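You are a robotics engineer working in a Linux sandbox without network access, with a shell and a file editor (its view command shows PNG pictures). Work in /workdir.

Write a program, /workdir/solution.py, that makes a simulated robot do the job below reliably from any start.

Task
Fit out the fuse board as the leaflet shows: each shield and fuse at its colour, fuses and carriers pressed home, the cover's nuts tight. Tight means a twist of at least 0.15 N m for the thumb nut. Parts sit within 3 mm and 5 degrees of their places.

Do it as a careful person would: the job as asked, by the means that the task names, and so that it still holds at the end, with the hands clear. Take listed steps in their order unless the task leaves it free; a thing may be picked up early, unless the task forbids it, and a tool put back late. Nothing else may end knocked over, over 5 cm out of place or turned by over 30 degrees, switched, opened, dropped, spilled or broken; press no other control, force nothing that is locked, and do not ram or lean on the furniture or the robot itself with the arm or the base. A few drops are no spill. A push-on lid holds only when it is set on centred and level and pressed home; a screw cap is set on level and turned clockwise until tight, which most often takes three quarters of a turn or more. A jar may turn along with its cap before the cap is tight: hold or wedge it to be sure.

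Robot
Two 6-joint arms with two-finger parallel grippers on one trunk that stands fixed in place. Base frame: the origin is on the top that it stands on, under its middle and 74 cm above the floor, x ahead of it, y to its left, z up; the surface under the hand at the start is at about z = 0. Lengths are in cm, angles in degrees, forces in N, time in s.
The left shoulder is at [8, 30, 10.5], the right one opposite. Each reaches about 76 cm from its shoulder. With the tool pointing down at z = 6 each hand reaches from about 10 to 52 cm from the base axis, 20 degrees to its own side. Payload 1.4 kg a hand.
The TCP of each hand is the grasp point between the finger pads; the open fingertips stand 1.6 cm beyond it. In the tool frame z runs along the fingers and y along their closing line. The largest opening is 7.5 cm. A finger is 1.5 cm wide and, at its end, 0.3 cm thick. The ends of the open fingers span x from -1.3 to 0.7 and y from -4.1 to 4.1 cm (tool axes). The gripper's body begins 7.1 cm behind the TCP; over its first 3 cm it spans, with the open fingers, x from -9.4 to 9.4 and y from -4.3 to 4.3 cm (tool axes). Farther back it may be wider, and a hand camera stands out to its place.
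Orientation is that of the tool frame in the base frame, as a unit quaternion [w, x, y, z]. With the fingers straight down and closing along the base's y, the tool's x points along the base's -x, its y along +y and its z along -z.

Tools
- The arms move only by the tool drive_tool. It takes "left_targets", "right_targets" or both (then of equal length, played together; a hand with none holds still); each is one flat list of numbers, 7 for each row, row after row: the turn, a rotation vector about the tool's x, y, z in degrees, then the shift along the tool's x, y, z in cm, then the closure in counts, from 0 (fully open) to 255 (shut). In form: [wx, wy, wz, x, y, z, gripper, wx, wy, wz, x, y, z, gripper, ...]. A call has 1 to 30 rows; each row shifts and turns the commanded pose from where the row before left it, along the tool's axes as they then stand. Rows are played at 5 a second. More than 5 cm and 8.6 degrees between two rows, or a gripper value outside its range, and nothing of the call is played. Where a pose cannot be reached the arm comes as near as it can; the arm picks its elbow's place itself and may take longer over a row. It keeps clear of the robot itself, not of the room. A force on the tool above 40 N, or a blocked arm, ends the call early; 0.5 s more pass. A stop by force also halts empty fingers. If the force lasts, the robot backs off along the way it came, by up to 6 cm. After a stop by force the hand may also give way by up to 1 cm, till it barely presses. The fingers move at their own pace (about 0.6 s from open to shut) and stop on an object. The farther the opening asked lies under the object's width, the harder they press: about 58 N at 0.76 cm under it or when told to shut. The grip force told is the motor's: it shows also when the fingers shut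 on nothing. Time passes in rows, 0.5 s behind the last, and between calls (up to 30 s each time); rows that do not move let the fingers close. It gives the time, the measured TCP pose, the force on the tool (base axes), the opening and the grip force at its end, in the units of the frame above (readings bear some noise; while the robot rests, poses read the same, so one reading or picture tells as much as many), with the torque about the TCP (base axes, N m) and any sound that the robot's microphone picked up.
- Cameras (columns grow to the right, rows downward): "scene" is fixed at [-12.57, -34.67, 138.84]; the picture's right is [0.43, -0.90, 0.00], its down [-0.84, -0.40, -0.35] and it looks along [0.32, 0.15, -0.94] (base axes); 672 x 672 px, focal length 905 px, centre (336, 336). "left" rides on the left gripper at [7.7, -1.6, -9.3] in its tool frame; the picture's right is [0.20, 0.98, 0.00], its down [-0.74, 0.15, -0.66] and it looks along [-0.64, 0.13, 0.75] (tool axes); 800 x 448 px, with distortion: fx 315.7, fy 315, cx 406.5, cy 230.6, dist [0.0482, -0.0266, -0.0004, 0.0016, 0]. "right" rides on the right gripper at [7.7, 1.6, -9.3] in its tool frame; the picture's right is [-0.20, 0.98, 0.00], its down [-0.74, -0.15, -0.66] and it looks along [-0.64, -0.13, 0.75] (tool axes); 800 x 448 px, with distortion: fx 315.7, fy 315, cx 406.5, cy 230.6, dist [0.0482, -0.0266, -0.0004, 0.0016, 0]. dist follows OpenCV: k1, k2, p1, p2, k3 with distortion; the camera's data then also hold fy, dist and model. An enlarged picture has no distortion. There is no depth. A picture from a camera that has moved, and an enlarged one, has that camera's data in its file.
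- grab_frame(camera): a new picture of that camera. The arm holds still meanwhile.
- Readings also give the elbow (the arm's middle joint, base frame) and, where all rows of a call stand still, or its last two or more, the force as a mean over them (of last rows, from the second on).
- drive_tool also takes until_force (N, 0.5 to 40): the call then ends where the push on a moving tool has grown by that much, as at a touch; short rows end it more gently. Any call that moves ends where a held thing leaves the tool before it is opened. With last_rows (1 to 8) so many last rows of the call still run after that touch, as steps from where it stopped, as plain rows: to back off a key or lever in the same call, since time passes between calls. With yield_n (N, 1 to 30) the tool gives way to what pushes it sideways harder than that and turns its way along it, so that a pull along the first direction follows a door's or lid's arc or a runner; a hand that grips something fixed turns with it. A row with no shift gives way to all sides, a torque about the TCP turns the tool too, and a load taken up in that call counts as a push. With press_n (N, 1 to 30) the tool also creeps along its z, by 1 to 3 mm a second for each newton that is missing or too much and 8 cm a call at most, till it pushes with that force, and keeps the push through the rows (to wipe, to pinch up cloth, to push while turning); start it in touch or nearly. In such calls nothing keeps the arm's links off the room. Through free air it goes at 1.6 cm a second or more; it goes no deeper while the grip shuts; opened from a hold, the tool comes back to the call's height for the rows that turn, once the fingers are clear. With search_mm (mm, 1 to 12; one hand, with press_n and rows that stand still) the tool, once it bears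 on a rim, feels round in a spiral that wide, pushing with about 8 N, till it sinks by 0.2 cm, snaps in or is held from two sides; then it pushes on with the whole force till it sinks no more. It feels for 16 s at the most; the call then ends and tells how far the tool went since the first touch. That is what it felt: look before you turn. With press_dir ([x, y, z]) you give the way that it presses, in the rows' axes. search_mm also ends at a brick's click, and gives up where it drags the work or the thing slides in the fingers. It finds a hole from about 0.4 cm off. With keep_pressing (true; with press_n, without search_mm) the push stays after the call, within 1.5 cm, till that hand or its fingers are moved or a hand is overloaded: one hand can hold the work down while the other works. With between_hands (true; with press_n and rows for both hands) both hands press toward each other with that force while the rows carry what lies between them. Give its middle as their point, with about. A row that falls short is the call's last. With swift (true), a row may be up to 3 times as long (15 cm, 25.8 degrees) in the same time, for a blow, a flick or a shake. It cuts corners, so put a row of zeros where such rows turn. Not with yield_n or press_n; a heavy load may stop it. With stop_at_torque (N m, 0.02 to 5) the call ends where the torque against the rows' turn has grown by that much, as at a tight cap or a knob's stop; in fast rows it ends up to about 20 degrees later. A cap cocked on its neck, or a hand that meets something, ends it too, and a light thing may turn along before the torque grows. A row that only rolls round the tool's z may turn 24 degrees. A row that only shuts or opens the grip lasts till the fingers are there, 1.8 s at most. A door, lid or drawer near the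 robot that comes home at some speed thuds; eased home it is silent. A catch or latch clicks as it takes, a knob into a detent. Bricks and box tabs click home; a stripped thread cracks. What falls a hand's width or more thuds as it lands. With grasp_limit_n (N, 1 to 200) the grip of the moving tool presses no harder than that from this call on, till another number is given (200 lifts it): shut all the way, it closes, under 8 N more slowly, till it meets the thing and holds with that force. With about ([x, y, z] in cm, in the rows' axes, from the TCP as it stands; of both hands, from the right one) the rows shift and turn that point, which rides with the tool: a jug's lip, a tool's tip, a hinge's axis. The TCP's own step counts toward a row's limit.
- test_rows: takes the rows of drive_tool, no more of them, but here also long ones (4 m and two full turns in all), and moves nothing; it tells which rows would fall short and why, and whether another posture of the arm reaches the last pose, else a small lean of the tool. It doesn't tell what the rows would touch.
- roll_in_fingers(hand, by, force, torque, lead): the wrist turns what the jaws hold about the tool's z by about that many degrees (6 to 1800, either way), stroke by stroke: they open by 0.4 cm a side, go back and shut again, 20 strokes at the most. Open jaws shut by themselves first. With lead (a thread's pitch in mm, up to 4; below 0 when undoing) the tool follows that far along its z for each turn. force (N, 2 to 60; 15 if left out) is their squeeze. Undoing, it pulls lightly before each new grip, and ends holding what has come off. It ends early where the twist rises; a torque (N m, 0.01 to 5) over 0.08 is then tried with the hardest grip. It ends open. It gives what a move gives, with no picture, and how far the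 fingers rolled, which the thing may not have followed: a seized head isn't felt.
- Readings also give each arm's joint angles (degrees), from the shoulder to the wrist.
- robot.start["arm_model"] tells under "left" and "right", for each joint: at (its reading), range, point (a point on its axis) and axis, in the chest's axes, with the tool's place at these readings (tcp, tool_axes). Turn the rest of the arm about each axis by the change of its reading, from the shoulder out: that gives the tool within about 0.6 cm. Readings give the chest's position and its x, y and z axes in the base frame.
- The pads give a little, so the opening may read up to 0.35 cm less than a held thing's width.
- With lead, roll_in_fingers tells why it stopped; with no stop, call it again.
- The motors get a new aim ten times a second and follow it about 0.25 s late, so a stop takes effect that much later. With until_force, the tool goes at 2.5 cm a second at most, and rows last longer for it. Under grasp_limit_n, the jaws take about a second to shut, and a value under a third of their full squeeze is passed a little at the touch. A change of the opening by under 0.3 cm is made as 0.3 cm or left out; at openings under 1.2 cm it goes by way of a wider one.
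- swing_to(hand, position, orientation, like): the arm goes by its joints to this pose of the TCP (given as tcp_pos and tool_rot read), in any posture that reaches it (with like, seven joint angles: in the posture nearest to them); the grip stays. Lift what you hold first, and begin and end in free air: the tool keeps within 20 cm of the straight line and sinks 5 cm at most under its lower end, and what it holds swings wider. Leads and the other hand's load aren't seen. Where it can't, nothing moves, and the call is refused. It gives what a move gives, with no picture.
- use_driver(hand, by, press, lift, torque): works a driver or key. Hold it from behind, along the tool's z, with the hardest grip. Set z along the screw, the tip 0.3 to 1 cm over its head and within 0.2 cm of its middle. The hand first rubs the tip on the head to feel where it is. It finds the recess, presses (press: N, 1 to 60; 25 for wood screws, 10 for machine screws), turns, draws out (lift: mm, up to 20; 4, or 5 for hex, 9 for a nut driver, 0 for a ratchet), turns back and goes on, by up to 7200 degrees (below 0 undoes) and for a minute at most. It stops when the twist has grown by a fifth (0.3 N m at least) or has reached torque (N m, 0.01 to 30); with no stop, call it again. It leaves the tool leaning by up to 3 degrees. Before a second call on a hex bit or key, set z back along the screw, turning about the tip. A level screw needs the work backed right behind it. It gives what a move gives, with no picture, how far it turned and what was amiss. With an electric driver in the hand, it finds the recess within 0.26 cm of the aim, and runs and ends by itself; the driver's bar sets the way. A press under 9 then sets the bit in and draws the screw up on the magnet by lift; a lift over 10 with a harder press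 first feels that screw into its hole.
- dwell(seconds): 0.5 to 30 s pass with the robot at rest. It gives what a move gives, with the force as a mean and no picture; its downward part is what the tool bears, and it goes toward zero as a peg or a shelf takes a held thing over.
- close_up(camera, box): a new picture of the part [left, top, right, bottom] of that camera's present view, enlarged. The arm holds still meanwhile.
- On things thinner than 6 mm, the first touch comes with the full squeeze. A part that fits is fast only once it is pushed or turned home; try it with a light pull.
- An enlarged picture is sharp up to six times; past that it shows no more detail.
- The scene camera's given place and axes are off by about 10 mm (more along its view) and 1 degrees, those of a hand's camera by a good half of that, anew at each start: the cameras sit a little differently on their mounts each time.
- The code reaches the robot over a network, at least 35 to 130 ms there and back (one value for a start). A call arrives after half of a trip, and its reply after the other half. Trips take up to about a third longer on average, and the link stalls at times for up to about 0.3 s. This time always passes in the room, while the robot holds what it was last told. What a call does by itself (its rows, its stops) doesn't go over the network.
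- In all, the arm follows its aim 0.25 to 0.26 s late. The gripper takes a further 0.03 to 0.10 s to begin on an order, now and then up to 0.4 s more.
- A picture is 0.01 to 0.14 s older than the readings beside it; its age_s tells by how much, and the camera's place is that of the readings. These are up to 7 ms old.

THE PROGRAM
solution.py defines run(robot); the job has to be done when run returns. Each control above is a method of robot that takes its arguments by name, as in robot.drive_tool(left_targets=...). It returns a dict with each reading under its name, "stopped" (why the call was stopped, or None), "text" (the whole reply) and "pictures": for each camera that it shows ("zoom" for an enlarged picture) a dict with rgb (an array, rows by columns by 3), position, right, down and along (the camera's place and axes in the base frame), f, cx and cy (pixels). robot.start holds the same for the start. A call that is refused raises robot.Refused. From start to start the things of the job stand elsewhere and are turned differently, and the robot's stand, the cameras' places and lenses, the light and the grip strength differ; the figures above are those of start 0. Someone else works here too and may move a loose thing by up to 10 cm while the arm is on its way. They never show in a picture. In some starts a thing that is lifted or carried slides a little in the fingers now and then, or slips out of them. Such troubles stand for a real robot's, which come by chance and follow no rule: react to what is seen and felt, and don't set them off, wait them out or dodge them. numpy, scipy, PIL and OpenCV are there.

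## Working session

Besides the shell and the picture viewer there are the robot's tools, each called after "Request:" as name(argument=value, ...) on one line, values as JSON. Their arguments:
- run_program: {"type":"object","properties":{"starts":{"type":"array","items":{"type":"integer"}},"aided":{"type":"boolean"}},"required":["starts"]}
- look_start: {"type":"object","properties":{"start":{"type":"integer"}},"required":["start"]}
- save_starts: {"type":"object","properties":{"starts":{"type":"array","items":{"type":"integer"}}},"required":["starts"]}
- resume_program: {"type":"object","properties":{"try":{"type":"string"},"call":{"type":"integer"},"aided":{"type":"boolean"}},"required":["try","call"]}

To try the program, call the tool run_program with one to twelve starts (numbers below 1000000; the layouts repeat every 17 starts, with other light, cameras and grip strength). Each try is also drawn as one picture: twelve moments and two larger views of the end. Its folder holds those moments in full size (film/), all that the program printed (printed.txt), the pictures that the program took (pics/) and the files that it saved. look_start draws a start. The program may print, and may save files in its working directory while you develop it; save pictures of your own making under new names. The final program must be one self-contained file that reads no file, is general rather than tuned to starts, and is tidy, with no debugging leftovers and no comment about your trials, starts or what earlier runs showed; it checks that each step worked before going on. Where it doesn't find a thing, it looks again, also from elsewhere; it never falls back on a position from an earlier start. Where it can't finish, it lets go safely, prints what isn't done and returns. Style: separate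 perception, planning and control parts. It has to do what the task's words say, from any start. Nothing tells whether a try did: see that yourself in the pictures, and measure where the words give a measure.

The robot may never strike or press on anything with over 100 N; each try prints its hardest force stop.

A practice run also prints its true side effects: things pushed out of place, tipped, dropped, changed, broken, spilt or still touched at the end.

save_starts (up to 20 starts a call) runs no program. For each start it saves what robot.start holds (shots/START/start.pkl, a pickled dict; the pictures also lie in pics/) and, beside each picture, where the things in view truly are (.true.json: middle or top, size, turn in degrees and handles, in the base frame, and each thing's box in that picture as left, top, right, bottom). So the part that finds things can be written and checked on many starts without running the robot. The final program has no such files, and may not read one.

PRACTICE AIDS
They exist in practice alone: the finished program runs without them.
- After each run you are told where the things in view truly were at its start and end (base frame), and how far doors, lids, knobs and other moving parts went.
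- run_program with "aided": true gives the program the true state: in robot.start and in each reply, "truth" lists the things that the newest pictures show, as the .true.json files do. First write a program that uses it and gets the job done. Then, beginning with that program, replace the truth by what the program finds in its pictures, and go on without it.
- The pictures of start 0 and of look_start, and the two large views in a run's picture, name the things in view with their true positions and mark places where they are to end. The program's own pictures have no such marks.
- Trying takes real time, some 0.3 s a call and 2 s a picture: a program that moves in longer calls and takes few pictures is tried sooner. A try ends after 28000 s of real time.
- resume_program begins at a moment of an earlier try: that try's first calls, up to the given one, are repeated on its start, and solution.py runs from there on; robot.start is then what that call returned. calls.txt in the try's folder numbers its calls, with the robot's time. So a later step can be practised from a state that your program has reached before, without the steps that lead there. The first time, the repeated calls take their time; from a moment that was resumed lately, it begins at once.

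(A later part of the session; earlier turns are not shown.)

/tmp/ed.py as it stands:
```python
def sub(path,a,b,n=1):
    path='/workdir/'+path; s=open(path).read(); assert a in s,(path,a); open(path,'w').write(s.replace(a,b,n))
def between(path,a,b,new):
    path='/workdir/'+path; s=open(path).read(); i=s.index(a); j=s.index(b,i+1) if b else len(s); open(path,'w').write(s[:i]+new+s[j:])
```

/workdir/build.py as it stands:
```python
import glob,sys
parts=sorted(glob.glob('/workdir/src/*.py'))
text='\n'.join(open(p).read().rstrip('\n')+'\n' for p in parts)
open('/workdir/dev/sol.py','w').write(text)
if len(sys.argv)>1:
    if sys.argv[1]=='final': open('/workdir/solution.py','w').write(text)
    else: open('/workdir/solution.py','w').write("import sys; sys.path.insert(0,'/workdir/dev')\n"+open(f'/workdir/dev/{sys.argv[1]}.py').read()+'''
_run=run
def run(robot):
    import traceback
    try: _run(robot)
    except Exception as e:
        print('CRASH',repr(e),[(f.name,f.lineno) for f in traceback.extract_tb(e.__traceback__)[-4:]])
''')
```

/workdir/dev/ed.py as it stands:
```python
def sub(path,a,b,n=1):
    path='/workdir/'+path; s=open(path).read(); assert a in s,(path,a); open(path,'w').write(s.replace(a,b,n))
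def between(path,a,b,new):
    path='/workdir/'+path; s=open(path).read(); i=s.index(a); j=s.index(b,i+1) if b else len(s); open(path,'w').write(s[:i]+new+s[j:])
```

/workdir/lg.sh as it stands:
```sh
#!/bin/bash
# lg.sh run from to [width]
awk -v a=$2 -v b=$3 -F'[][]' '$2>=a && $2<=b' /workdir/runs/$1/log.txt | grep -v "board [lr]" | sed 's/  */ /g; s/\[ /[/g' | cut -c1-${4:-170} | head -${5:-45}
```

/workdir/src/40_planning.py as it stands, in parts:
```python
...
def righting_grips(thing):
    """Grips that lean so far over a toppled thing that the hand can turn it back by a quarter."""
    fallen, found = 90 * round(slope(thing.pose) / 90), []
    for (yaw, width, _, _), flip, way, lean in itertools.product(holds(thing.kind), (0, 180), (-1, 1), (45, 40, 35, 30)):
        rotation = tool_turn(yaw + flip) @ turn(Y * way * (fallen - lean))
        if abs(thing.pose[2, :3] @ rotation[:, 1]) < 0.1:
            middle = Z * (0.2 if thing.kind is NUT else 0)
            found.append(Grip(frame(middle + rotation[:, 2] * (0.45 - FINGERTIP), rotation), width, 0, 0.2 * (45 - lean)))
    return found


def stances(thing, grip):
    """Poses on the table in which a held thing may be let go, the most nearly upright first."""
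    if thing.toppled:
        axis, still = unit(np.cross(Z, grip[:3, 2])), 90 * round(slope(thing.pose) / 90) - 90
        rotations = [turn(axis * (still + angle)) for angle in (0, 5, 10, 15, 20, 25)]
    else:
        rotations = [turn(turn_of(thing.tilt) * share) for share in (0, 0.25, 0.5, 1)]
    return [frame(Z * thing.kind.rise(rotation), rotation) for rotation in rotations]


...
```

```bash
cd /workdir && python3 - <<'E'
import sys; sys.path.insert(0,'/workdir/dev')
from ed import *
sub('src/40_planning.py','''    """Grips that lean so far over a toppled thing that the hand can turn it back by a quarter."""''','''    """Grips that lean so far over a toppled thing that the hand can turn it back by a quarter, or merely move it."""''')
sub('src/40_planning.py','(-1, 1), (45, 40, 35, 30)):','(-1, 1), (45, 40, 35, 30, 0)):')
sub('src/40_planning.py','for angle in (0, 5, 10, 15, 20, 25)]','for angle in (0, 5, 10, 15, 20, 25, 90)]')
E
python3 build.py e_res
```

```text
(no output)
```

Request:
resume_program(try="046_start69", call=1135, aided=true)

```text
start 69: the program ran to its end; ended at 1415 s after 135 calls; force stops 0; side effects: none; picture: runs/065_start69/film.png
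truly, at the start (base frame, cm): white fuse shield middle [42.6, 10.2, 0.5], turned -86.0 degrees; blue fuse shield middle [34.9, -2.0, 0.5], turned 43.0 degrees; red fuse shield middle [50.5, 12.5, 0.5], turned -61.0 degrees; green fuse shield middle [33.3, 6.9, 0.5], turned -78.0 degrees; fuse cover middle [46.2, -58.4, 2.6], turned 81.0 degrees; white cartridge fuse middle [41.5, 3.0, 0.3], turned -107.0 degrees; blue cartridge fuse middle [13.8, -1.8, 0.5], turned 152.0 degrees; red cartridge fuse middle [34.3, 15.0, 0.6], turned -24.0 degrees; green cartridge fuse middle [17.9, 7.2, 0.8], turned 84.0 degrees; fuse carrier middle [19.4, -34.0, 1.6], turned -138.0 degrees; fuse carrier middle [22.1, -51.1, 1.6], turned 168.0 degrees; fuse carrier middle [29.5, -49.5, 1.6], turned -128.0 degrees; fuse carrier middle [14.8, -59.7, 1.6], turned -39.0 degrees; thumb nut middle [42.1, 26.5, 0.7], turned 63.0 degrees; thumb nut middle [10.6, 14.1, 0.7], turned 119.0 degrees; fuse board leaflet middle [62.6, -23.6, 13.3], turned -80.0 degrees
truly, at the end (base frame, cm): white fuse shield middle [32.5, -14.8, 4.7], turned -90.0 degrees; blue fuse shield middle [32.4, -18.3, 4.7], turned 90.0 degrees; red fuse shield middle [32.5, -21.7, 4.7], turned 90.0 degrees; green fuse shield middle [32.4, -25.0, 4.7], turned -90.0 degrees; fuse cover middle [46.3, -58.4, 2.6], turned 81.0 degrees; fuse carrier middle [32.5, -18.3, 6.8], turned 90.0 degrees; fuse carrier middle [32.5, -21.7, 6.8], turned 90.0 degrees; fuse carrier middle [32.5, -25.1, 6.8], turned -90.0 degrees; fuse carrier middle [32.5, -14.9, 6.8], turned 90.0 degrees; thumb nut middle [42.1, 26.5, 0.7], turned 63.0 degrees; thumb nut middle [10.6, 14.1, 0.7], turned 119.0 degrees; large burner cap middle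 [21.5, 93.0, 0.6], turned -90.0 degrees
['[1167] !! Trying again: the right arm stopped: stopped in row 3 (right hand): the held thi']
```

```bash
cd /workdir && cut -c1-170 runs/065_start69/log.txt | grep -v "lower\|observe\|board r" | head -70
```

```text
[1135] == green carrier
[1147]    choose carrier [ 36.48 -47.9    1.59] right cost 0.3 open 6.2 skew 0 lean 0 direct
[1152]    thing r 0.96 [ 36.87 -48.33   1.29] slope 90.2 yaw -94.3 carrier -> [ 36.84 -48.31   1.36] 90 -86 0.91
[1152]    choose carrier [ 36.84 -48.31   1.36] right cost 9.0 open 6.2 skew 0 lean 0 relay
[1155]    thing r 0.96 [ 36.86 -48.33   1.29] slope 89.9 yaw 81.0 carrier -> [ 36.83 -48.31   1.36] 90 -121 0.96
[1157]    thing r 0.93 [ 36.85 -48.26   1.2 ] slope 90.0 yaw 71.8 carrier -> [ 36.77 -48.21   1.36] 90 -85 0.93
[1161]    shut  z 2.55 F [ 0.16 -0.21  0.42] w 4.6
[1167]    .. drive_tool sound: None stopped: stopped in row 3 (right hand): the held thing left the tool; the commanded pose is now the measured one [0.8, 0.1, -0.3] [1.1
[1167] !! Trying again: the right arm stopped: stopped in row 3 (right hand): the held thing left the tool; the commanded pose is now the measured one
[1175]    choose carrier [ 21.7  -53.14   1.36] right cost 3.1 open 6.2 skew 0 lean 40 relay
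[1180]    thing r 0.94 [ 21.61 -53.05   1.46] slope 89.4 yaw 58.8 carrier -> [ 21.75 -53.02   1.36] 90 49 0.94
[1182]    thing r 0.94 [ 21.77 -53.07   1.32] slope 89.6 yaw 61.0 carrier -> [ 21.68 -53.09   1.36] 90 64 0.94
[1186]    shut  z 2.26 F [0.01 0.74 0.17] w 4.6
[1202]    choose carrier [ 21.86 -53.18   1.59] right cost 0.3 open 6.2 skew 0 lean 0 direct
[1208]    thing r 0.96 [ 22.08 -53.49   1.89] slope 0.9 yaw 40.2 carrier -> [ 22.06 -53.45   1.82] 0 40 0.96
[1210]    thing r 0.96 [ 22.04 -53.42   1.75] slope 0.7 yaw 40.1 carrier -> [ 22.03 -53.4    1.71] 0 40 0.96
[1215]    shut  z 3.40 F [0.1  0.44 0.26] w 4.6
[1217]    held r 0.89 [ 21.96 -53.17   3.78] slope 0.9 yaw 40.1 grip [-0.08 -0.02  1.74 -0.27 -0.88  0.02] w 4.60
[1225]    held r 0.59 [ 32.23 -25.48  10.77] slope 0.8 yaw -90.5 grip [ 0.12 -0.15  1.46 -1.04  0.25 -0.35] w 4.60
[1229]    held r 0.62 [ 32.07 -25.68   9.82] slope 0.1 yaw -90.5 grip [-0.01 -0.07  1.68 -0.98 -0.05 -0.24] w 4.60
[1235]    held r 0.61 [ 32.18 -25.62   9.99] slope 0.6 yaw -90.4 grip [-0.06 -0.03  1.71 -0.37 -0.86  0.02] w 4.60
[1252]    press  z 7.81 F [ 1.87  1.4  25.25] w 4.6
[1253]    press  z 8.43 F [0.33 0.16 5.09] w 4.6
[1261]    press  z 9.58 F [ 0.49  0.89 20.91] w 0.0
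[1262]    press  z 9.22 F [ 0.8   0.49 24.13] w 0.0
[1263]    press  z 9.83 F [-1.18 -0.09  4.78] w 0.0
[1268]    seated r 0.90 [ 32.2  -25.56   6.75] slope 0.2 yaw -90.6 
[1268] >> seated carrier [-0.   -0.02  0.    0.14  0.31 -0.1 ] [([32.5, -25.1, 6.8], -90.0, 0, [5.2, 8.4])]
[1268] checkpoint greencarrier
```

Request:
resume_program(try="062_start114", call=530, aided=true)

```text
start 114: the program ran to its end; ended at 798 s after 169 calls; force stops 0; side effects: none; picture: runs/066_start114/film.png
truly, at the start (base frame, cm): white fuse shield middle [45.9, 29.0, 0.5], turned 134.0 degrees; blue fuse shield middle [40.8, 16.8, 0.5], turned -113.0 degrees; red fuse shield middle [38.4, 40.8, 0.5], turned -106.0 degrees; green fuse shield middle [41.6, 22.6, 0.5], turned -95.0 degrees; fuse cover middle [48.1, -30.6, 2.6], turned -10.0 degrees; white cartridge fuse middle [45.1, 35.9, 0.3], turned -157.0 degrees; blue cartridge fuse middle [28.6, 17.8, 0.5], turned -24.0 degrees; red cartridge fuse middle [39.9, 30.5, 0.6], turned 38.0 degrees; green cartridge fuse middle [22.7, 22.4, 2.1], turned -91.0 degrees; fuse carrier middle [31.5, -24.5, 1.6], turned -95.0 degrees; fuse carrier middle [12.2, -18.3, 1.6], turned -158.0 degrees; fuse carrier middle [29.9, -37.0, 1.6], turned -87.0 degrees; fuse carrier middle [17.1, -44.5, 1.6], turned -84.0 degrees; thumb nut middle [21.6, 36.1, 0.7], turned 68.0 degrees; fuse rest middle [22.8, 24.2, 1.2], turned -91.0 degrees; fuse board leaflet middle [63.7, 1.4, 13.3], turned -84.0 degrees
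truly, at the end (base frame, cm): white fuse shield middle [32.5, 5.1, 4.7], turned 91.0 degrees; blue fuse shield middle [32.5, 1.8, 4.7], turned 90.0 degrees; red fuse shield middle [32.4, -1.6, 4.7], turned 90.0 degrees; green fuse shield middle [32.5, -5.1, 4.7], turned 90.0 degrees; fuse cover middle [48.1, -30.6, 2.6], turned -10.0 degrees; white cartridge fuse middle [32.5, 5.1, 6.5], turned 90.0 degrees; blue cartridge fuse middle [32.5, 1.7, 6.7], turned -90.0 degrees; red cartridge fuse middle [32.4, -1.7, 6.8], turned 90.0 degrees; green cartridge fuse middle [22.7, 22.4, 2.1], turned -91.0 degrees; fuse carrier middle [31.5, -24.5, 1.6], turned -95.0 degrees; fuse carrier middle [12.2, -18.3, 1.6], turned -158.0 degrees; fuse carrier middle [29.9, -37.0, 1.6], turned -87.0 degrees; fuse carrier middle [17.1, -44.5, 1.6], turned -84.0 degrees; thumb nut middle [25.8, 49.9, 0.7], turned -134.0 degrees; thumb nut middle [21.6, 36.1, 0.7], turned 68.0 degrees; fuse rest middle [22.8, 24.2, 1.2], turned -91.0 degrees
["[542] !! Trying again: the red fuse isn't where it was"]
```

```bash
cd /workdir && cut -c1-170 runs/066_start114/log.txt | grep -v "lower\|observe\|board r" | head -50; sed -n '/\[116[1-8]\]/p' runs/065_start69/log.txt | cut -c1-150
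```

```text
[532] == red fuse
[532]    choose red fuse [39.26 31.33  0.63] left cost 0.0 open 4.5 skew 0 lean 0 relay
[542]    thing l 0.00 [39.26 31.33  0.63] slope 0.0 yaw 38.1 red fuse -> [39.26 31.33  0.63] 0 38 0.20
[542] !! Trying again: the red fuse isn't where it was
[560]    choose red fuse [22.81  4.63  0.64] left cost 3.7 open 2.3 skew 0 lean 0 relay
[567]    board l 0.78 [32.18  0.77  0.26] slope 0.5 yaw -89.6 off [ 0.01  0.01  0.16 -0.37 -0.22 -0.1 ] B [ 32.13   0.87 -89.44]
[569]    thing l 0.89 [23.12  4.91  0.66] slope 2.0 yaw -35.6 red fuse -> [23.12  4.89  0.64] 0 -36 0.86
[573]    thing l 0.90 [23.08  4.92  0.73] slope 1.8 yaw -35.6 red fuse -> [23.06  4.87  0.63] 0 -36 0.85
[576]    thing l 0.91 [23.03  4.96  0.74] slope 1.9 yaw -35.6 red fuse -> [23.01  4.9   0.63] 0 -36 0.85
[586]    shut  z 2.25 F [-0.54  0.69  0.1 ] w 1.16
[617]    choose red fuse [17.99 -0.15  0.64] right cost 1.2 open 4.5 skew 0 lean 0 direct
[624]    thing r 0.94 [17.74  0.08  0.19] slope 1.1 yaw 1.0 red fuse -> [17.55  0.1   0.64] 0 0 0.94
[627]    thing r 0.95 [17.75  0.11  0.21] slope 0.0 yaw 0.4 red fuse -> [17.5   0.16  0.63] 0 0 0.95
[637]    shut  z 2.05 F [-0.25 -0.14 -0.17] w 2.79
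[639]    held r 0.94 [17.61 -0.04  2.48] slope 0.3 yaw 0.5 grip [ 0.05  0.    1.55  0.   -0.12 -0.  ] w 2.79
[645]    held r 0.75 [32.66 -0.77  9.32] slope 1.4 yaw 90.5 grip [ 0.06  0.    1.55  0.   -0.12 -0.  ] w 2.79
[651]    held r 0.82 [32.18 -0.81  8.13] slope 0.2 yaw 91.1 grip [ 0.05  0.    1.55  0.   -0.12 -0.  ] w 2.79
[666]    held r 0.92 [32.34 -0.77  7.72] slope 0.5 yaw 90.8 grip [ 0.09 -0.    1.5   0.   -0.12 -0.  ] w 2.79
[676]    press  z 8.38 F [-1.18 -1.55 11.61] w 2.79
[677]    press  z 8.29 F [-1.74 -1.8  17.36] w 2.79
[678]    press  z 8.52 F [-1.05  0.03  3.1 ] w 2.79
[681]    seated r 0.91 [32.04 -0.96  6.99] slope 5.0 yaw -86.0 
[681] >> seated red fuse [-0.   -0.09  0.28 -4.92  0.34  3.2 ] [([32.5, -1.7, 7.0], 90.0, 12, [6.3, 7.8])]
[689]    press  z 8.71 F [-0.73 -0.56 17.71] w 0.0
[690]    press  z 8.57 F [-1.34  0.06 26.41] w 0.0
[691]    press  z 8.91 F [-0.5   0.92  5.52] w 0.0
[696]    seated r 0.83 [32.08 -1.08  6.76] slope 2.7 yaw -87.7 
[696] >> seated red fuse [ 0.   -0.06  0.03 -2.72  0.    1.56] [([32.4, -1.7, 6.8], 90.0, 2, [6.1, 7.4])]
[696] checkpoint redfuse
[1161]    shut  z 2.55 F [ 0.16 -0.21  0.42] w 4.6
[1166]    observe 0.9s 
[1167]    .. drive_tool sound: None stopped: stopped in row 3 (right hand): the held thing left the tool; the commanded pose is now the measured one [
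[1167] !! Trying again: the right arm stopped: stopped in row 3 (right hand): the held thing left the tool; the commanded pose is now the measured one
```

```bash
cd /workdir && python3 build.py e_full && python3 lint.py; rm -rf src_bak66; cp -r src src_bak66; cat dev/e_full.py
```

```text
from harness import *
_fill=Job.fill
def fill(self,seat):
    log('==',seat.name,'t %.0f'%S['last'].get('clock',0)); _fill(self,seat); checkpoint(self,seat.name.replace(' ',''))
Job.fill=fill
_survey=Job.survey
def survey(self):
    _survey(self); log('   known',[(t.kind.name,t.place.round(1).tolist(),round(t.score,2)) for t in self.world.things]); checkpoint(self,'survey')
Job.survey=survey
def run(robot):
    t0=time.time(); sol.run(Spy(robot)); log('real %.0f'%(time.time()-t0))
    L=open('log.txt').read().split('\n'); import builtins
    builtins.print(len([l for l in L if 'Trying again' in l]),'setbacks;',[l for l in L if '!!' in l][-1])
```

Request:
run_program(starts=[111,112,113,117,120,121,122,123], aided=true)

```text
start 111: the program ran to its end; ended at 1945 s after 1498 calls; force stops 0; side effects: none; picture: runs/067_start111/film.png
truly, at the start (base frame, cm): white fuse shield middle [46.6, 39.5, 0.5], turned 18.0 degrees; blue fuse shield middle [42.3, 30.9, 0.5], turned -71.0 degrees; red fuse shield middle [43.1, 48.4, 0.5], turned -178.0 degrees; green fuse shield middle [38.2, 41.5, 0.5], turned -6.0 degrees; fuse cover middle [38.0, -18.5, 2.6], turned 117.0 degrees; white cartridge fuse middle [23.7, 45.4, 0.3], turned 135.0 degrees; blue cartridge fuse middle [20.1, 23.1, 0.5], turned -171.0 degrees; green cartridge fuse middle [31.4, 34.8, 0.8], turned -130.0 degrees; fuse carrier middle [24.5, -14.5, 1.6], turned -6.0 degrees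; fuse carrier middle [26.5, -22.7, 1.6], turned 174.0 degrees; fuse carrier middle [7.9, -15.5, 1.6], turned 83.0 degrees; fuse carrier middle [30.1, -43.4, 1.6], turned 36.0 degrees; thumb nut middle [28.2, 49.6, 0.7], turned -150.0 degrees; thumb nut middle [14.1, 35.3, 0.7], turned -70.0 degrees; fuse rest middle [26.0, 35.0, 1.2], turned -90.0 degrees; fuse board leaflet middle [61.9, -3.1, 13.3], turned -75.0 degrees
truly, at the end (base frame, cm): blue fuse shield middle [32.5, 11.7, 4.7], turned 90.0 degrees; red fuse shield middle [32.5, 8.3, 4.7], turned 90.0 degrees; green fuse shield middle [32.5, 4.9, 4.7], turned -90.0 degrees; fuse cover middle [32.6, 9.9, 8.3], turned 90.0 degrees; white cartridge fuse middle [32.5, 15.1, 6.5], turned -90.0 degrees; green cartridge fuse middle [32.5, 4.9, 7.0], turned 90.0 degrees; fuse carrier middle [32.5, 11.7, 6.8], turned -90.0 degrees; fuse carrier middle [32.5, 4.9, 6.8], turned -90.0 degrees; fuse carrier middle [32.5, 15.1, 6.8], turned 90.0 degrees; fuse carrier middle [32.5, 8.3, 6.8], turned 91.0 degrees; thumb nut middle [32.5, 18.3, 9.8], turned -138.0 degrees; thumb nut middle [32.5, 1.7, 9.8], turned 90.0 degrees; fuse rest middle [26.0, 35.0, 1.2], turned -90.0 degrees
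0 setbacks; [1498] !! The fuse board is fitted out.

start 112: the program ran to its end; ended at 1120 s after 968 calls; force stops 0; side effects: none; picture: runs/067_start112/film.png
truly, at the start (base frame, cm): white fuse shield middle [30.7, 3.3, 0.5], turned -81.0 degrees; blue fuse shield middle [43.4, -22.1, 0.5], turned -31.0 degrees; red fuse shield middle [41.9, 5.6, 0.5], turned -60.0 degrees; green fuse shield middle [46.3, -2.6, 0.5], turned 69.0 degrees; fuse cover middle [41.1, -59.8, 2.6], turned -63.0 degrees; white cartridge fuse middle [39.2, -9.7, 0.3], turned 71.0 degrees; blue cartridge fuse middle [36.3, -13.2, 0.5], turned -71.0 degrees; red cartridge fuse middle [23.6, -3.8, 1.9], turned -106.0 degrees; green cartridge fuse middle [32.2, -2.8, 0.8], turned -64.0 degrees; fuse carrier middle [12.4, -47.1, 1.6], turned 81.0 degrees; fuse carrier middle [9.7, -57.3, 1.6], turned 103.0 degrees; fuse carrier middle [25.9, -64.9, 1.6], turned -33.0 degrees; fuse carrier middle [26.6, -78.1, 1.6], turned -124.0 degrees; thumb nut middle [30.8, 8.2, 0.7], turned -121.0 degrees; fuse board leaflet middle [62.9, -40.1, 13.3], turned -83.0 degrees; fuse rest middle [22.2, -9.0, 1.2], turned -106.0 degrees
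truly, at the end (base frame, cm): white fuse shield middle [32.5, -24.9, 4.7], turned 90.0 degrees; blue fuse shield middle [32.5, -28.2, 4.7], turned -90.0 degrees; red fuse shield middle [32.5, -31.7, 4.7], turned -90.0 degrees; green fuse shield middle [32.5, -35.1, 4.7], turned -90.0 degrees; fuse cover middle [41.1, -59.8, 2.6], turned -63.0 degrees; green cartridge fuse middle [32.5, -35.1, 7.0], turned 90.0 degrees; fuse carrier middle [32.5, -28.3, 6.8], turned 90.0 degrees; fuse carrier middle [32.5, -24.9, 6.8], turned 90.0 degrees; fuse carrier middle [32.5, -31.7, 6.8], turned -90.0 degrees; fuse carrier middle [26.3, -57.8, 1.4], turned 24.0 degrees; large burner cap middle [21.5, 83.0, 0.6], turned -90.0 degrees; small flame ring middle [30.5, 82.5, 0.6], turned -90.0 degrees; large burner base middle [39.5, 82.5, 1.2], turned -90.0 degrees
3 setbacks; [968] !! Not done: green carrier, cover, left nut, right nut

start 113: the program ran to its end; ended at 1886 s after 1507 calls; force stops 0; side effects: none; picture: runs/067_start113/film.png
truly, at the start (base frame, cm): white fuse shield middle [38.4, 60.3, 0.5], turned -81.0 degrees; blue fuse shield middle [37.5, 47.8, 0.5], turned -155.0 degrees; red fuse shield middle [45.2, 66.9, 0.5], turned 128.0 degrees; green fuse shield middle [40.9, 54.5, 0.5], turned -75.0 degrees; fuse cover middle [39.5, 1.7, 2.6], turned 144.0 degrees; white cartridge fuse middle [6.9, 48.8, 0.3], turned -149.0 degrees; blue cartridge fuse middle [18.3, 42.5, 0.5], turned 127.0 degrees; red cartridge fuse middle [31.5, 61.8, 0.6], turned -172.0 degrees; green cartridge fuse middle [20.2, 53.2, 0.8], turned -179.0 degrees; fuse carrier middle [13.8, 22.7, 1.6], turned -158.0 degrees; fuse carrier middle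 [8.3, 9.8, 1.6], turned -35.0 degrees; fuse carrier middle [14.9, 5.8, 1.6], turned -125.0 degrees; fuse carrier middle [23.5, -12.3, 1.6], turned -67.0 degrees; thumb nut middle [38.7, 75.1, 0.7], turned -141.0 degrees; thumb nut middle [31.9, 70.2, 0.7], turned -39.0 degrees; fuse rest middle [26.0, 55.0, 1.2], turned -90.0 degrees
truly, at the end (base frame, cm): white fuse shield middle [32.6, 35.0, 4.7], turned -90.0 degrees; red fuse shield middle [32.6, 28.3, 4.7], turned -90.0 degrees; green fuse shield middle [32.5, 24.9, 4.7], turned 90.0 degrees; fuse cover middle [32.6, 30.0, 8.3], turned -90.0 degrees; blue cartridge fuse middle [32.5, 31.7, 6.7], turned -90.0 degrees; red cartridge fuse middle [32.4, 28.3, 6.8], turned 90.0 degrees; green cartridge fuse middle [32.4, 24.9, 7.0], turned 90.0 degrees; fuse carrier middle [32.5, 24.9, 6.8], turned -89.0 degrees; fuse carrier middle [32.5, 31.7, 6.8], turned -90.0 degrees; fuse carrier middle [32.5, 28.3, 6.8], turned 90.0 degrees; fuse carrier middle [32.5, 35.1, 6.8], turned 90.0 degrees; thumb nut middle [32.5, 21.7, 9.8], turned 121.0 degrees; thumb nut middle [32.5, 38.3, 9.8], turned 60.0 degrees; fuse rest middle [26.0, 55.0, 1.2], turned -90.0 degrees
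0 setbacks; [1507] !! The fuse board is fitted out.

start 117: the program ran to its end; ended at 2190 s after 1677 calls; force stops 0; side effects: none; picture: runs/067_start117/film.png
truly, at the start (base frame, cm): white fuse shield middle [44.7, 56.2, 0.5], turned -86.0 degrees; blue fuse shield middle [48.4, 41.3, 0.5], turned -132.0 degrees; red fuse shield middle [49.8, 74.4, 0.5], turned -4.0 degrees; green fuse shield middle [36.2, 59.1, 0.5], turned -58.0 degrees; fuse cover middle [47.4, 1.8, 2.6], turned 128.0 degrees; white cartridge fuse middle [34.6, 57.0, 1.3], turned -137.0 degrees; blue cartridge fuse middle [37.9, 47.4, 0.5], turned 126.0 degrees; red cartridge fuse middle [20.7, 64.8, 0.6], turned -124.0 degrees; green cartridge fuse middle [25.3, 53.1, 0.8], turned -166.0 degrees; fuse carrier middle [14.0, 25.0, 1.6], turned 38.0 degrees; fuse carrier middle [17.1, 7.2, 1.6], turned -135.0 degrees; fuse carrier middle [32.8, 4.9, 1.6], turned -126.0 degrees; fuse carrier middle [10.1, 3.3, 1.6], turned 28.0 degrees; thumb nut middle [37.8, 67.4, 0.7], turned -38.0 degrees; thumb nut middle [12.6, 59.8, 0.7], turned -70.0 degrees; fuse rest middle [21.0, 53.9, 1.2], turned -71.0 degrees
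truly, at the end (base frame, cm): white fuse shield middle [32.4, 35.0, 4.7], turned 90.0 degrees; red fuse shield middle [32.5, 28.3, 4.7], turned 90.0 degrees; green fuse shield middle [32.6, 25.0, 4.7], turned 90.0 degrees; fuse cover middle [32.6, 30.0, 8.3], turned 90.0 degrees; white cartridge fuse middle [32.5, 35.1, 6.5], turned 90.0 degrees; red cartridge fuse middle [32.5, 28.3, 6.8], turned 90.0 degrees; green cartridge fuse middle [32.5, 24.9, 7.0], turned 90.0 degrees; fuse carrier middle [32.5, 24.9, 6.8], turned 91.0 degrees; fuse carrier middle [32.5, 31.7, 6.8], turned 90.0 degrees; fuse carrier middle [32.5, 35.1, 6.8], turned -90.0 degrees; fuse carrier middle [32.5, 28.3, 6.9], turned 91.0 degrees; thumb nut middle [32.5, 21.7, 9.8], turned 59.0 degrees; thumb nut middle [32.5, 38.3, 9.8], turned 116.0 degrees; fuse rest middle [20.9, 53.9, 1.2], turned -72.0 degrees
1 setbacks; [1677] !! The fuse board is fitted out.

start 120: the program ran to its end; ended at 2240 s after 1818 calls; force stops 0; side effects: none; picture: runs/067_start120/film.png
truly, at the start (base frame, cm): white fuse shield middle [42.6, 10.2, 0.5], turned -86.0 degrees; blue fuse shield middle [34.9, -2.0, 0.5], turned 43.0 degrees; red fuse shield middle [50.5, 12.5, 0.5], turned -61.0 degrees; green fuse shield middle [33.3, 6.9, 0.5], turned -78.0 degrees; fuse cover middle [46.2, -58.4, 2.6], turned 81.0 degrees; white cartridge fuse middle [41.5, 3.0, 0.3], turned -107.0 degrees; blue cartridge fuse middle [13.8, -1.8, 0.5], turned 152.0 degrees; red cartridge fuse middle [34.3, 15.0, 0.6], turned -24.0 degrees; green cartridge fuse middle [17.9, 7.2, 0.8], turned 84.0 degrees; fuse carrier middle [19.4, -34.0, 1.6], turned -138.0 degrees; fuse carrier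 middle [22.1, -51.1, 1.6], turned 168.0 degrees; fuse carrier middle [29.5, -49.5, 1.6], turned -128.0 degrees; fuse carrier middle [14.8, -59.7, 1.6], turned -39.0 degrees; thumb nut middle [42.1, 26.5, 0.7], turned 63.0 degrees; thumb nut middle [10.6, 14.1, 0.7], turned 119.0 degrees; fuse board leaflet middle [62.6, -23.6, 13.3], turned -80.0 degrees
truly, at the end (base frame, cm): white fuse shield middle [32.5, -14.9, 4.7], turned -90.0 degrees; blue fuse shield middle [32.5, -18.2, 4.7], turned 90.0 degrees; red fuse shield middle [32.5, -21.7, 4.7], turned -90.0 degrees; green fuse shield middle [32.5, -25.0, 4.7], turned 90.0 degrees; fuse cover middle [32.6, -20.1, 8.3], turned 90.0 degrees; white cartridge fuse middle [32.5, -14.9, 6.5], turned -90.0 degrees; fuse carrier middle [32.5, -18.3, 6.8], turned 90.0 degrees; fuse carrier middle [32.5, -25.1, 6.8], turned 90.0 degrees; fuse carrier middle [32.5, -21.7, 6.8], turned 90.0 degrees; fuse carrier middle [32.5, -14.9, 6.8], turned 90.0 degrees; thumb nut middle [32.5, -28.3, 9.8], turned 110.0 degrees; thumb nut middle [32.5, -11.7, 9.8], turned -143.0 degrees
1 setbacks; [1818] !! The fuse board is fitted out.

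start 121: the program ran to its end; ended at 2358 s after 1794 calls; force stops 0; side effects: none; picture: runs/067_start121/film.png
truly, at the start (base frame, cm): white fuse shield middle [52.4, 21.8, 0.5], turned 101.0 degrees; blue fuse shield middle [41.4, 23.4, 0.5], turned -24.0 degrees; red fuse shield middle [27.5, 34.1, 0.5], turned 4.0 degrees; green fuse shield middle [32.7, 23.5, 0.5], turned -65.0 degrees; fuse cover middle [36.5, -30.5, 2.6], turned -90.0 degrees; white cartridge fuse middle [34.0, 32.5, 0.3], turned 20.0 degrees; blue cartridge fuse middle [27.2, 18.0, 0.5], turned 36.0 degrees; red cartridge fuse middle [18.0, 26.2, 0.6], turned -151.0 degrees; green cartridge fuse middle [11.9, 21.0, 0.8], turned -175.0 degrees; fuse carrier middle [11.9, -7.1, 1.6], turned -96.0 degrees; fuse carrier middle [24.7, -33.1, 1.6], turned 160.0 degrees; fuse carrier middle [29.9, -36.3, 1.6], turned 7.0 degrees; fuse carrier middle [16.4, -23.6, 1.6], turned -152.0 degrees; thumb nut middle [29.2, 44.9, 0.7], turned -65.0 degrees; thumb nut middle [11.5, 38.9, 0.7], turned -26.0 degrees; fuse rest middle [22.9, 22.2, 1.2], turned -86.0 degrees
truly, at the end (base frame, cm): white fuse shield middle [32.6, 5.1, 4.7], turned 90.0 degrees; blue fuse shield middle [32.6, 1.7, 4.7], turned -90.0 degrees; red fuse shield middle [32.6, -1.6, 4.7], turned -90.0 degrees; green fuse shield middle [32.6, -5.0, 4.7], turned -90.0 degrees; fuse cover middle [32.6, -0.1, 8.3], turned -90.0 degrees; white cartridge fuse middle [32.5, 5.1, 6.5], turned -90.0 degrees; fuse carrier middle [32.5, 5.1, 6.8], turned -90.0 degrees; fuse carrier middle [32.5, -1.7, 6.8], turned -90.0 degrees; fuse carrier middle [32.5, 1.7, 6.8], turned 90.0 degrees; fuse carrier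 middle [32.5, -5.1, 6.8], turned -90.0 degrees; thumb nut middle [32.5, 8.3, 9.8], turned -76.0 degrees; thumb nut middle [32.5, -8.3, 9.8], turned 95.0 degrees; fuse rest middle [22.7, 22.2, 1.2], turned -87.0 degrees
2 setbacks; [1794] !! The fuse board is fitted out.

start 122: the program ran to its end; ended at 1900 s after 1450 calls; force stops 0; side effects: none; picture: runs/067_start122/film.png
truly, at the start (base frame, cm): white fuse shield middle [36.1, 4.4, 0.5], turned -103.0 degrees; blue fuse shield middle [46.7, -24.5, 0.5], turned -31.0 degrees; red fuse shield middle [54.0, 5.6, 0.5], turned -73.0 degrees; green fuse shield middle [40.1, -3.1, 0.5], turned -84.0 degrees; fuse cover middle [50.6, -55.1, 2.6], turned 85.0 degrees; white cartridge fuse middle [42.5, -9.6, 0.3], turned -49.0 degrees; blue cartridge fuse middle [38.7, -13.5, 0.5], turned -50.0 degrees; red cartridge fuse middle [19.8, -1.7, 1.9], turned -122.0 degrees; green cartridge fuse middle [34.8, -9.3, 0.8], turned 110.0 degrees; fuse carrier middle [15.2, -43.6, 1.6], turned -43.0 degrees; fuse carrier middle [7.2, -48.7, 1.6], turned -27.0 degrees; fuse carrier middle [11.3, -62.0, 1.6], turned 99.0 degrees; fuse carrier middle [29.6, -59.8, 1.6], turned -138.0 degrees; thumb nut middle [26.9, 15.0, 0.7], turned -173.0 degrees; thumb nut middle [31.3, 11.9, 0.7], turned -40.0 degrees; fuse board leaflet middle [62.0, -21.9, 13.3], turned -88.0 degrees
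truly, at the end (base frame, cm): white fuse shield middle [32.6, -24.9, 4.7], turned -90.0 degrees; red fuse shield middle [32.5, -31.7, 4.7], turned 91.0 degrees; green fuse shield middle [32.4, -35.1, 4.7], turned 90.0 degrees; fuse cover middle [32.5, -30.1, 8.3], turned 90.0 degrees; fuse carrier middle [32.5, -35.1, 6.8], turned 90.0 degrees; fuse carrier middle [32.5, -31.7, 6.8], turned -90.0 degrees; fuse carrier middle [32.5, -28.3, 6.8], turned 90.0 degrees; fuse carrier middle [32.5, -24.9, 6.8], turned -90.0 degrees; thumb nut middle [32.5, -38.3, 9.8], turned -90.0 degrees; thumb nut middle [32.5, -21.7, 9.8], turned -108.0 degrees
0 setbacks; [1450] !! The fuse board is fitted out.

start 123: the program ran to its end; ended at 2045 s after 1608 calls; force stops 0; side effects: none; picture: runs/067_start123/film.png
truly, at the start (base frame, cm): white fuse shield middle [37.0, 20.0, 0.5], turned -86.0 degrees; blue fuse shield middle [46.9, 3.4, 0.5], turned 11.0 degrees; red fuse shield middle [28.9, 30.9, 0.5], turned 111.0 degrees; green fuse shield middle [45.8, 18.0, 0.5], turned 103.0 degrees; fuse cover middle [47.8, -39.5, 2.6], turned -6.0 degrees; white cartridge fuse middle [39.0, 8.6, 0.3], turned -123.0 degrees; blue cartridge fuse middle [20.9, 2.3, 0.5], turned 51.0 degrees; red cartridge fuse middle [46.0, 24.5, 0.6], turned 113.0 degrees; green cartridge fuse middle [31.8, 13.0, 0.8], turned 140.0 degrees; fuse carrier middle [38.8, -31.3, 1.6], turned -80.0 degrees; fuse carrier middle [16.1, -31.2, 1.6], turned -117.0 degrees; fuse carrier middle [36.2, -51.1, 1.6], turned -69.0 degrees; thumb nut middle [36.0, 37.7, 0.7], turned -173.0 degrees; thumb nut middle [14.9, 28.1, 0.7], turned 17.0 degrees; fuse rest middle [26.0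, 15.0, 1.2], turned -90.0 degrees; fuse board leaflet middle [62.8, -2.1, 13.3], turned -98.0 degrees
truly, at the end (base frame, cm): white fuse shield middle [32.5, -5.0, 4.7], turned -90.0 degrees; blue fuse shield middle [32.6, -8.3, 4.7], turned -90.0 degrees; red fuse shield middle [32.6, -11.7, 4.7], turned 90.0 degrees; green fuse shield middle [32.5, -15.0, 4.7], turned 90.0 degrees; fuse cover middle [32.5, -10.1, 8.3], turned 89.0 degrees; white cartridge fuse middle [32.5, -4.9, 6.5], turned 90.0 degrees; red cartridge fuse middle [32.5, -11.7, 6.8], turned -90.0 degrees; fuse carrier middle [32.5, -8.3, 6.8], turned -90.0 degrees; fuse carrier middle [32.5, -15.1, 6.8], turned -90.0 degrees; fuse carrier middle [32.5, -11.7, 6.8], turned 90.0 degrees; fuse carrier middle [32.5, -4.9, 6.8], turned 90.0 degrees; thumb nut middle [32.5, -1.7, 9.8], turned 26.0 degrees; thumb nut middle [32.5, -18.3, 9.8], turned -18.0 degrees; fuse rest middle [25.8, 15.3, 1.2], turned -90.0 degrees
1 setbacks; [1608] !! The fuse board is fitted out.
```

```bash
cd /workdir; grep '!!' runs/067*/log.txt | cut -c1-200; awk '/== red carrier/{f=1} f' runs/067_start112/log.txt | grep -v "lower\|board r" | cut -c1-220 | tail -50
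```

```text
runs/067_start111/log.txt:[1498] !! The fuse board is fitted out.
runs/067_start112/log.txt:[829] !! Trying again: the right arm stopped: stopped in row 8 (right hand): the held thing left the tool; the commanded pose is now the measured one
runs/067_start112/log.txt:[894] !! Trying again: the right arm doesn't reach that far
runs/067_start112/log.txt:[941] !! Trying again: the right arm doesn't reach that far
runs/067_start112/log.txt:[966] !! Stopped: the green carrier couldn't be fitted
runs/067_start112/log.txt:[968] !! Not done: green carrier, cover, left nut, right nut
runs/067_start113/log.txt:[1507] !! The fuse board is fitted out.
runs/067_start117/log.txt:[909] !! Trying again: the left arm stopped: stopped in row 9 (left hand): the held thing left the tool; the commanded pose is now the measured one
runs/067_start117/log.txt:[1677] !! The fuse board is fitted out.
runs/067_start120/log.txt:[815] !! Trying again: the green fuse has gone
runs/067_start120/log.txt:[1818] !! The fuse board is fitted out.
runs/067_start121/log.txt:[1503] !! Trying again: no hand can take the nut
runs/067_start121/log.txt:[1519] !! Trying again: the nut isn't where it was
runs/067_start121/log.txt:[1794] !! The fuse board is fitted out.
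runs/067_start122/log.txt:[1450] !! The fuse board is fitted out.
runs/067_start123/log.txt:[345] !! Trying again: the right arm stopped: stopped in row 3 (right hand): the held thing left the tool; the commanded pose is now the measured one
runs/067_start123/log.txt:[1608] !! The fuse board is fitted out.
[875]    observe 0.3s 
[876]    thing r 0.92 [ 26.93 -57.87   1.52] slope 87.9 yaw 107.3 carrier -> [ 27.14 -57.79   1.22] 0 57 0.89
[876]    choose carrier [ 27.14 -57.79   1.22] right cost 0.3 open 6.2 skew 0 lean 0 direct
[877]    choose carrier [ 27.14 -57.79   1.22] right cost 0.3 open 6.2 skew 0 lean 0 direct
[881]    observe 0.4s 
[882]    thing r 0.88 [ 27.17 -57.86   1.63] slope 89.7 yaw 93.8 carrier -> [ 27.08 -57.95   1.36] 90 -87 0.88
[882]    choose carrier [ 27.08 -57.95   1.36] right cost 5.1 open 6.2 skew 0 lean 30 relay
[886]    observe 0.3s 
[887]    thing r 0.94 [ 27.05 -57.85   1.62] slope 90.5 yaw 82.6 carrier -> [ 27.03 -57.87   1.36] 90 -7 0.94
[887]    choose carrier [ 27.03 -57.87   1.36] right cost 3.9 open 6.2 skew 0 lean 35 relay
[893]    observe 1.0s 
[894]    thing r 0.79 [ 27.08 -57.91   1.41] slope 96.3 yaw -114.3 carrier -> [ 27.05 -57.95   1.36] 90 -92 0.79
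[894] !! Trying again: the right arm doesn't reach that far
[895]    choose carrier [ 27.05 -57.95   1.36] right cost 4.9 open 6.2 skew 0 lean 30 relay
[900]    observe 0.3s 
[901]    thing r 0.94 [ 27.06 -57.84   1.64] slope 90.2 yaw 24.0 carrier -> [ 27.04 -57.86   1.36] 90 -160 0.94
[901]    choose carrier [ 27.04 -57.86   1.36] right cost 3.9 open 6.2 skew 0 lean 35 relay
[907]    observe 1.2s 
[908]    thing r 0.78 [ 27.08 -57.87   1.43] slope 96.7 yaw -115.4 carrier -> [ 27.02 -57.94   1.36] 90 -73 0.78
[908]    choose carrier [ 27.02 -57.94   1.36] right cost 4.9 open 6.2 skew 0 lean 30 relay
[914]    observe 0.3s 
[915]    thing r 0.94 [ 27.07 -57.83   1.64] slope 90.2 yaw 49.7 carrier -> [ 27.05 -57.85   1.36] 90 109 0.94
[922]    observe 0.3s 
[923]    thing r 0.91 [ 27.1  -57.81   1.25] slope 0.5 yaw 57.2 carrier -> [ 27.12 -57.85   1.33] 0 57 0.91
[923]    choose carrier [ 27.12 -57.85   1.33] right cost 0.3 open 6.2 skew 0 lean 0 direct
[924]    choose carrier [ 27.12 -57.85   1.33] right cost 0.3 open 6.2 skew 0 lean 0 direct
[928]    observe 0.4s 
[929]    thing r 0.88 [ 27.18 -57.85   1.66] slope 89.6 yaw 89.0 carrier -> [ 27.08 -57.96   1.36] 90 -91 0.88
[929]    choose carrier [ 27.08 -57.96   1.36] right cost 5.1 open 6.2 skew 0 lean 30 relay
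[933]    observe 0.3s 
[934]    thing r 0.94 [ 27.05 -57.88   1.67] slope 90.5 yaw 79.9 carrier -> [ 27.02 -57.91   1.36] 90 -98 0.94
[934]    choose carrier [ 27.02 -57.91   1.36] right cost 3.9 open 6.2 skew 0 lean 35 relay
[940]    observe 1.0s 
[941]    thing r 0.79 [ 27.07 -57.96   1.45] slope 84.3 yaw 65.9 carrier -> [ 27.   -58.05   1.36] 90 23 0.78
[941] !! Trying again: the right arm doesn't reach that far
[942]    choose carrier [ 27.   -58.05   1.36] right cost 5.0 open 6.2 skew 0 lean 30 relay
[947]    observe 0.3s 
[948]    thing r 0.94 [ 27.1  -57.86   1.69] slope 90.8 yaw -124.5 carrier -> [ 26.98 -58.04   1.5 ] 0 57 0.94
[948]    choose carrier [ 26.98 -58.04   1.5 ] right cost 0.3 open 6.2 skew 0 lean 0 direct
[952]    observe 0.4s 
[953]    thing r 0.91 [ 27.19 -57.85   1.69] slope 89.6 yaw -84.3 carrier -> [ 27.09 -57.96   1.36] 90 -136 0.91
[953]    choose carrier [ 27.09 -57.96   1.36] right cost 5.1 open 6.2 skew 0 lean 30 relay
[957]    observe 0.3s 
[958]    thing r 0.94 [ 27.04 -57.9    1.69] slope 90.5 yaw -92.0 carrier -> [ 27.01 -57.93   1.36] 90 -101 0.94
[965]    observe 0.3s 
[966]    thing r 0.92 [ 27.11 -57.82   1.35] slope 0.7 yaw -122.8 carrier -> [ 27.13 -57.85   1.41] 0 -123 0.92
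[966]    choose carrier [ 27.13 -57.85   1.41] right cost 0.3 open 6.2 skew 0 lean 0 direct
[966] !! Stopped: the green carrier couldn't be fitted
[968] !! Not done: green carrier, cover, left nut, right nut
[968] real 994
```

```bash
cd /workdir && ./lg.sh 067_start112 815 875 200 40; echo; ./lg.sh 067_start117 895 935 200 30; echo; ./lg.sh 067_start123 325 365 200 30; grep -l "held thing left" runs/*/log.txt | tr '\n' ' '
```

```text
[815] shut z 3.79 F [-2.74 4.26 -0.73] w 4.6
[820] shut z 3.97 F [-0.88 1.64 0.48] w 4.6
[824] shut z 3.59 F [-1.06 2.4 -0.08] w 4.6
[826] held r 0.92 [27.35 -77.84 3.61] slope 1.7 yaw 54.8 grip [0.46 0.02 1.89 36.24 -1.6 174.84] w 4.60
[829] .. drive_tool sound: None stopped: stopped in row 8 (right hand): the held thing left the tool; the commanded pose is now the measured one [-0.1, 0.6, -0.5] [0.0, -0.2, 0.3]
[829] !! Trying again: the right arm stopped: stopped in row 8 (right hand): the held thing left the tool; the commanded pose is now the measured one
[834] observe 1.3s 
[835] observe 0.0s 
[836] observe 1.2s 
[837] observe 0.0s 
[849] observe 1.6s carrier [27.0, -57.8, 1.4] 0.84
[849] choose carrier [26.95 -57.81 1.36] right cost 5.0 open 6.2 skew 0 lean 30 relay
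[853] observe 0.3s 
[854] thing r 0.94 [27.05 -57.83 1.55] slope 90.8 yaw -115.9 carrier -> [27.04 -57.85 1.36] 90 48 0.94
[854] choose carrier [27.04 -57.85 1.36] right cost 4.0 open 6.2 skew 0 lean 35 relay
[860] observe 1.0s 
[861] thing r 0.96 [27.16 -57.73 1.34] slope 90.2 yaw -175.6 carrier -> [27.17 -57.71 1.36] 90 -33 0.91
[861] choose carrier [27.17 -57.71 1.36] right cost 5.0 open 6.2 skew 0 lean 30 relay
[867] observe 0.3s 
[868] thing r 0.94 [27.06 -57.8 1.56] slope 90.3 yaw -129.5 carrier -> [27.05 -57.81 1.36] 90 62 0.94
[875] observe 0.3s 

[898] thing l 0.97 [9.17 3.23 1.96] slope 0.2 yaw 28.5 carrier -> [9.18 3.3 1.88] 0 28 0.97
[904] shut z 3.77 F [-0.29 0.79 0.1 ] w 4.59
[906] held l 0.96 [9.21 3.31 3.96] slope 0.8 yaw 28.4 grip [0.44 0. 1.9 -0.35 20.45 -0.14] w 4.59
[909] .. drive_tool sound: None stopped: stopped in row 9 (left hand): the held thing left the tool; the commanded pose is now the measured one [0.4, -1.1, -0.2] [-0.3, -0.3, -0.2]
[909] !! Trying again: the left arm stopped: stopped in row 9 (left hand): the held thing left the tool; the commanded pose is now the measured one
[914] observe 0.8s carrier [20.6, -5.3, 1.4] 0.90
[915] observe 0.0s 
[916] observe 0.3s 
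[917] observe 0.3s 
[919] choose carrier [20.61 -5.3 1.36] left cost 3.2 open 6.2 skew 0 lean 40 relay
[924] observe 1.0s 
[925] thing l 0.96 [20.59 -4.91 1.44] slope 88.9 yaw -155.7 carrier -> [20.53 -5. 1.36] 90 62 0.96
[925] choose carrier [20.53 -5. 1.36] left cost 9.0 open 6.2 skew 0 lean 0 relay
[930] observe 0.4s 
[931] thing l 0.93 [20.72 -5.07 1.74] slope 90.7 yaw -124.8 carrier -> [20.63 -5.23 1.36] 90 -92 0.92
[933] thing l 0.94 [20.69 -5.01 1.63] slope 89.0 yaw -128.1 carrier -> [20.6 -5.15 1.36] 90 109 0.94

[325] choose white fuse [17.98 -3.39 0.32] right cost 0.1 open 3.9 skew 0 lean 0 direct
[331] observe 0.1s 
[332] thing r 0.95 [18.45 -2.82 0.09] slope 3.8 yaw 2.2 white fuse -> [18.35 -2.83 0.32] 0 0 0.92
[335] thing r 0.95 [18.41 -2.84 0.18] slope 2.5 yaw 1.6 white fuse -> [18.33 -2.84 0.32] 0 0 0.93
[340] lower 1.66 z 1.78 F [2. 0.5 9.5] w 3.87
[345] .. drive_tool sound: None stopped: stopped in row 3 (right hand): the held thing left the tool; the commanded pose is now the measured one [0.5, 0.2, 0.7] [1.2, 1.3, -0.2]
[345] !! Trying again: the right arm stopped: stopped in row 3 (right hand): the held thing left the tool; the commanded pose is now the measured one
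[353] choose white fuse [18.2 -2.81 0.55] right cost 0.3 open 3.9 skew 0 lean 5 direct
[360] observe 0.8s 
[361] thing r 0.83 [18.18 -2.96 0.94] slope 7.9 yaw 1.5 white fuse -> [17.93 -2.92 0.32] 0 -2 0.79
[365] thing r 0.94 [17.7 -2.78 0.2 ] slope 0.0 yaw -1.0 white fuse -> [17.76 -2.8 0.32] 0 -1 0.94
runs/019_start30/log.txt runs/027_start30/log.txt runs/033_start30/log.txt runs/038_start43/log.txt runs/044_start71/log.txt runs/046_start69/log.txt runs/059_start108/log.txt runs/059_start110/log.txt runs/059_start98/log.txt runs/062_start111/log.txt runs/065_start69/log.txt runs/067_start111/log.txt runs/067_start112/log.txt runs/067_start117/log.txt runs/067_start121/log.txt runs/067_start122/log.txt runs/067_start123/log.txt 
```

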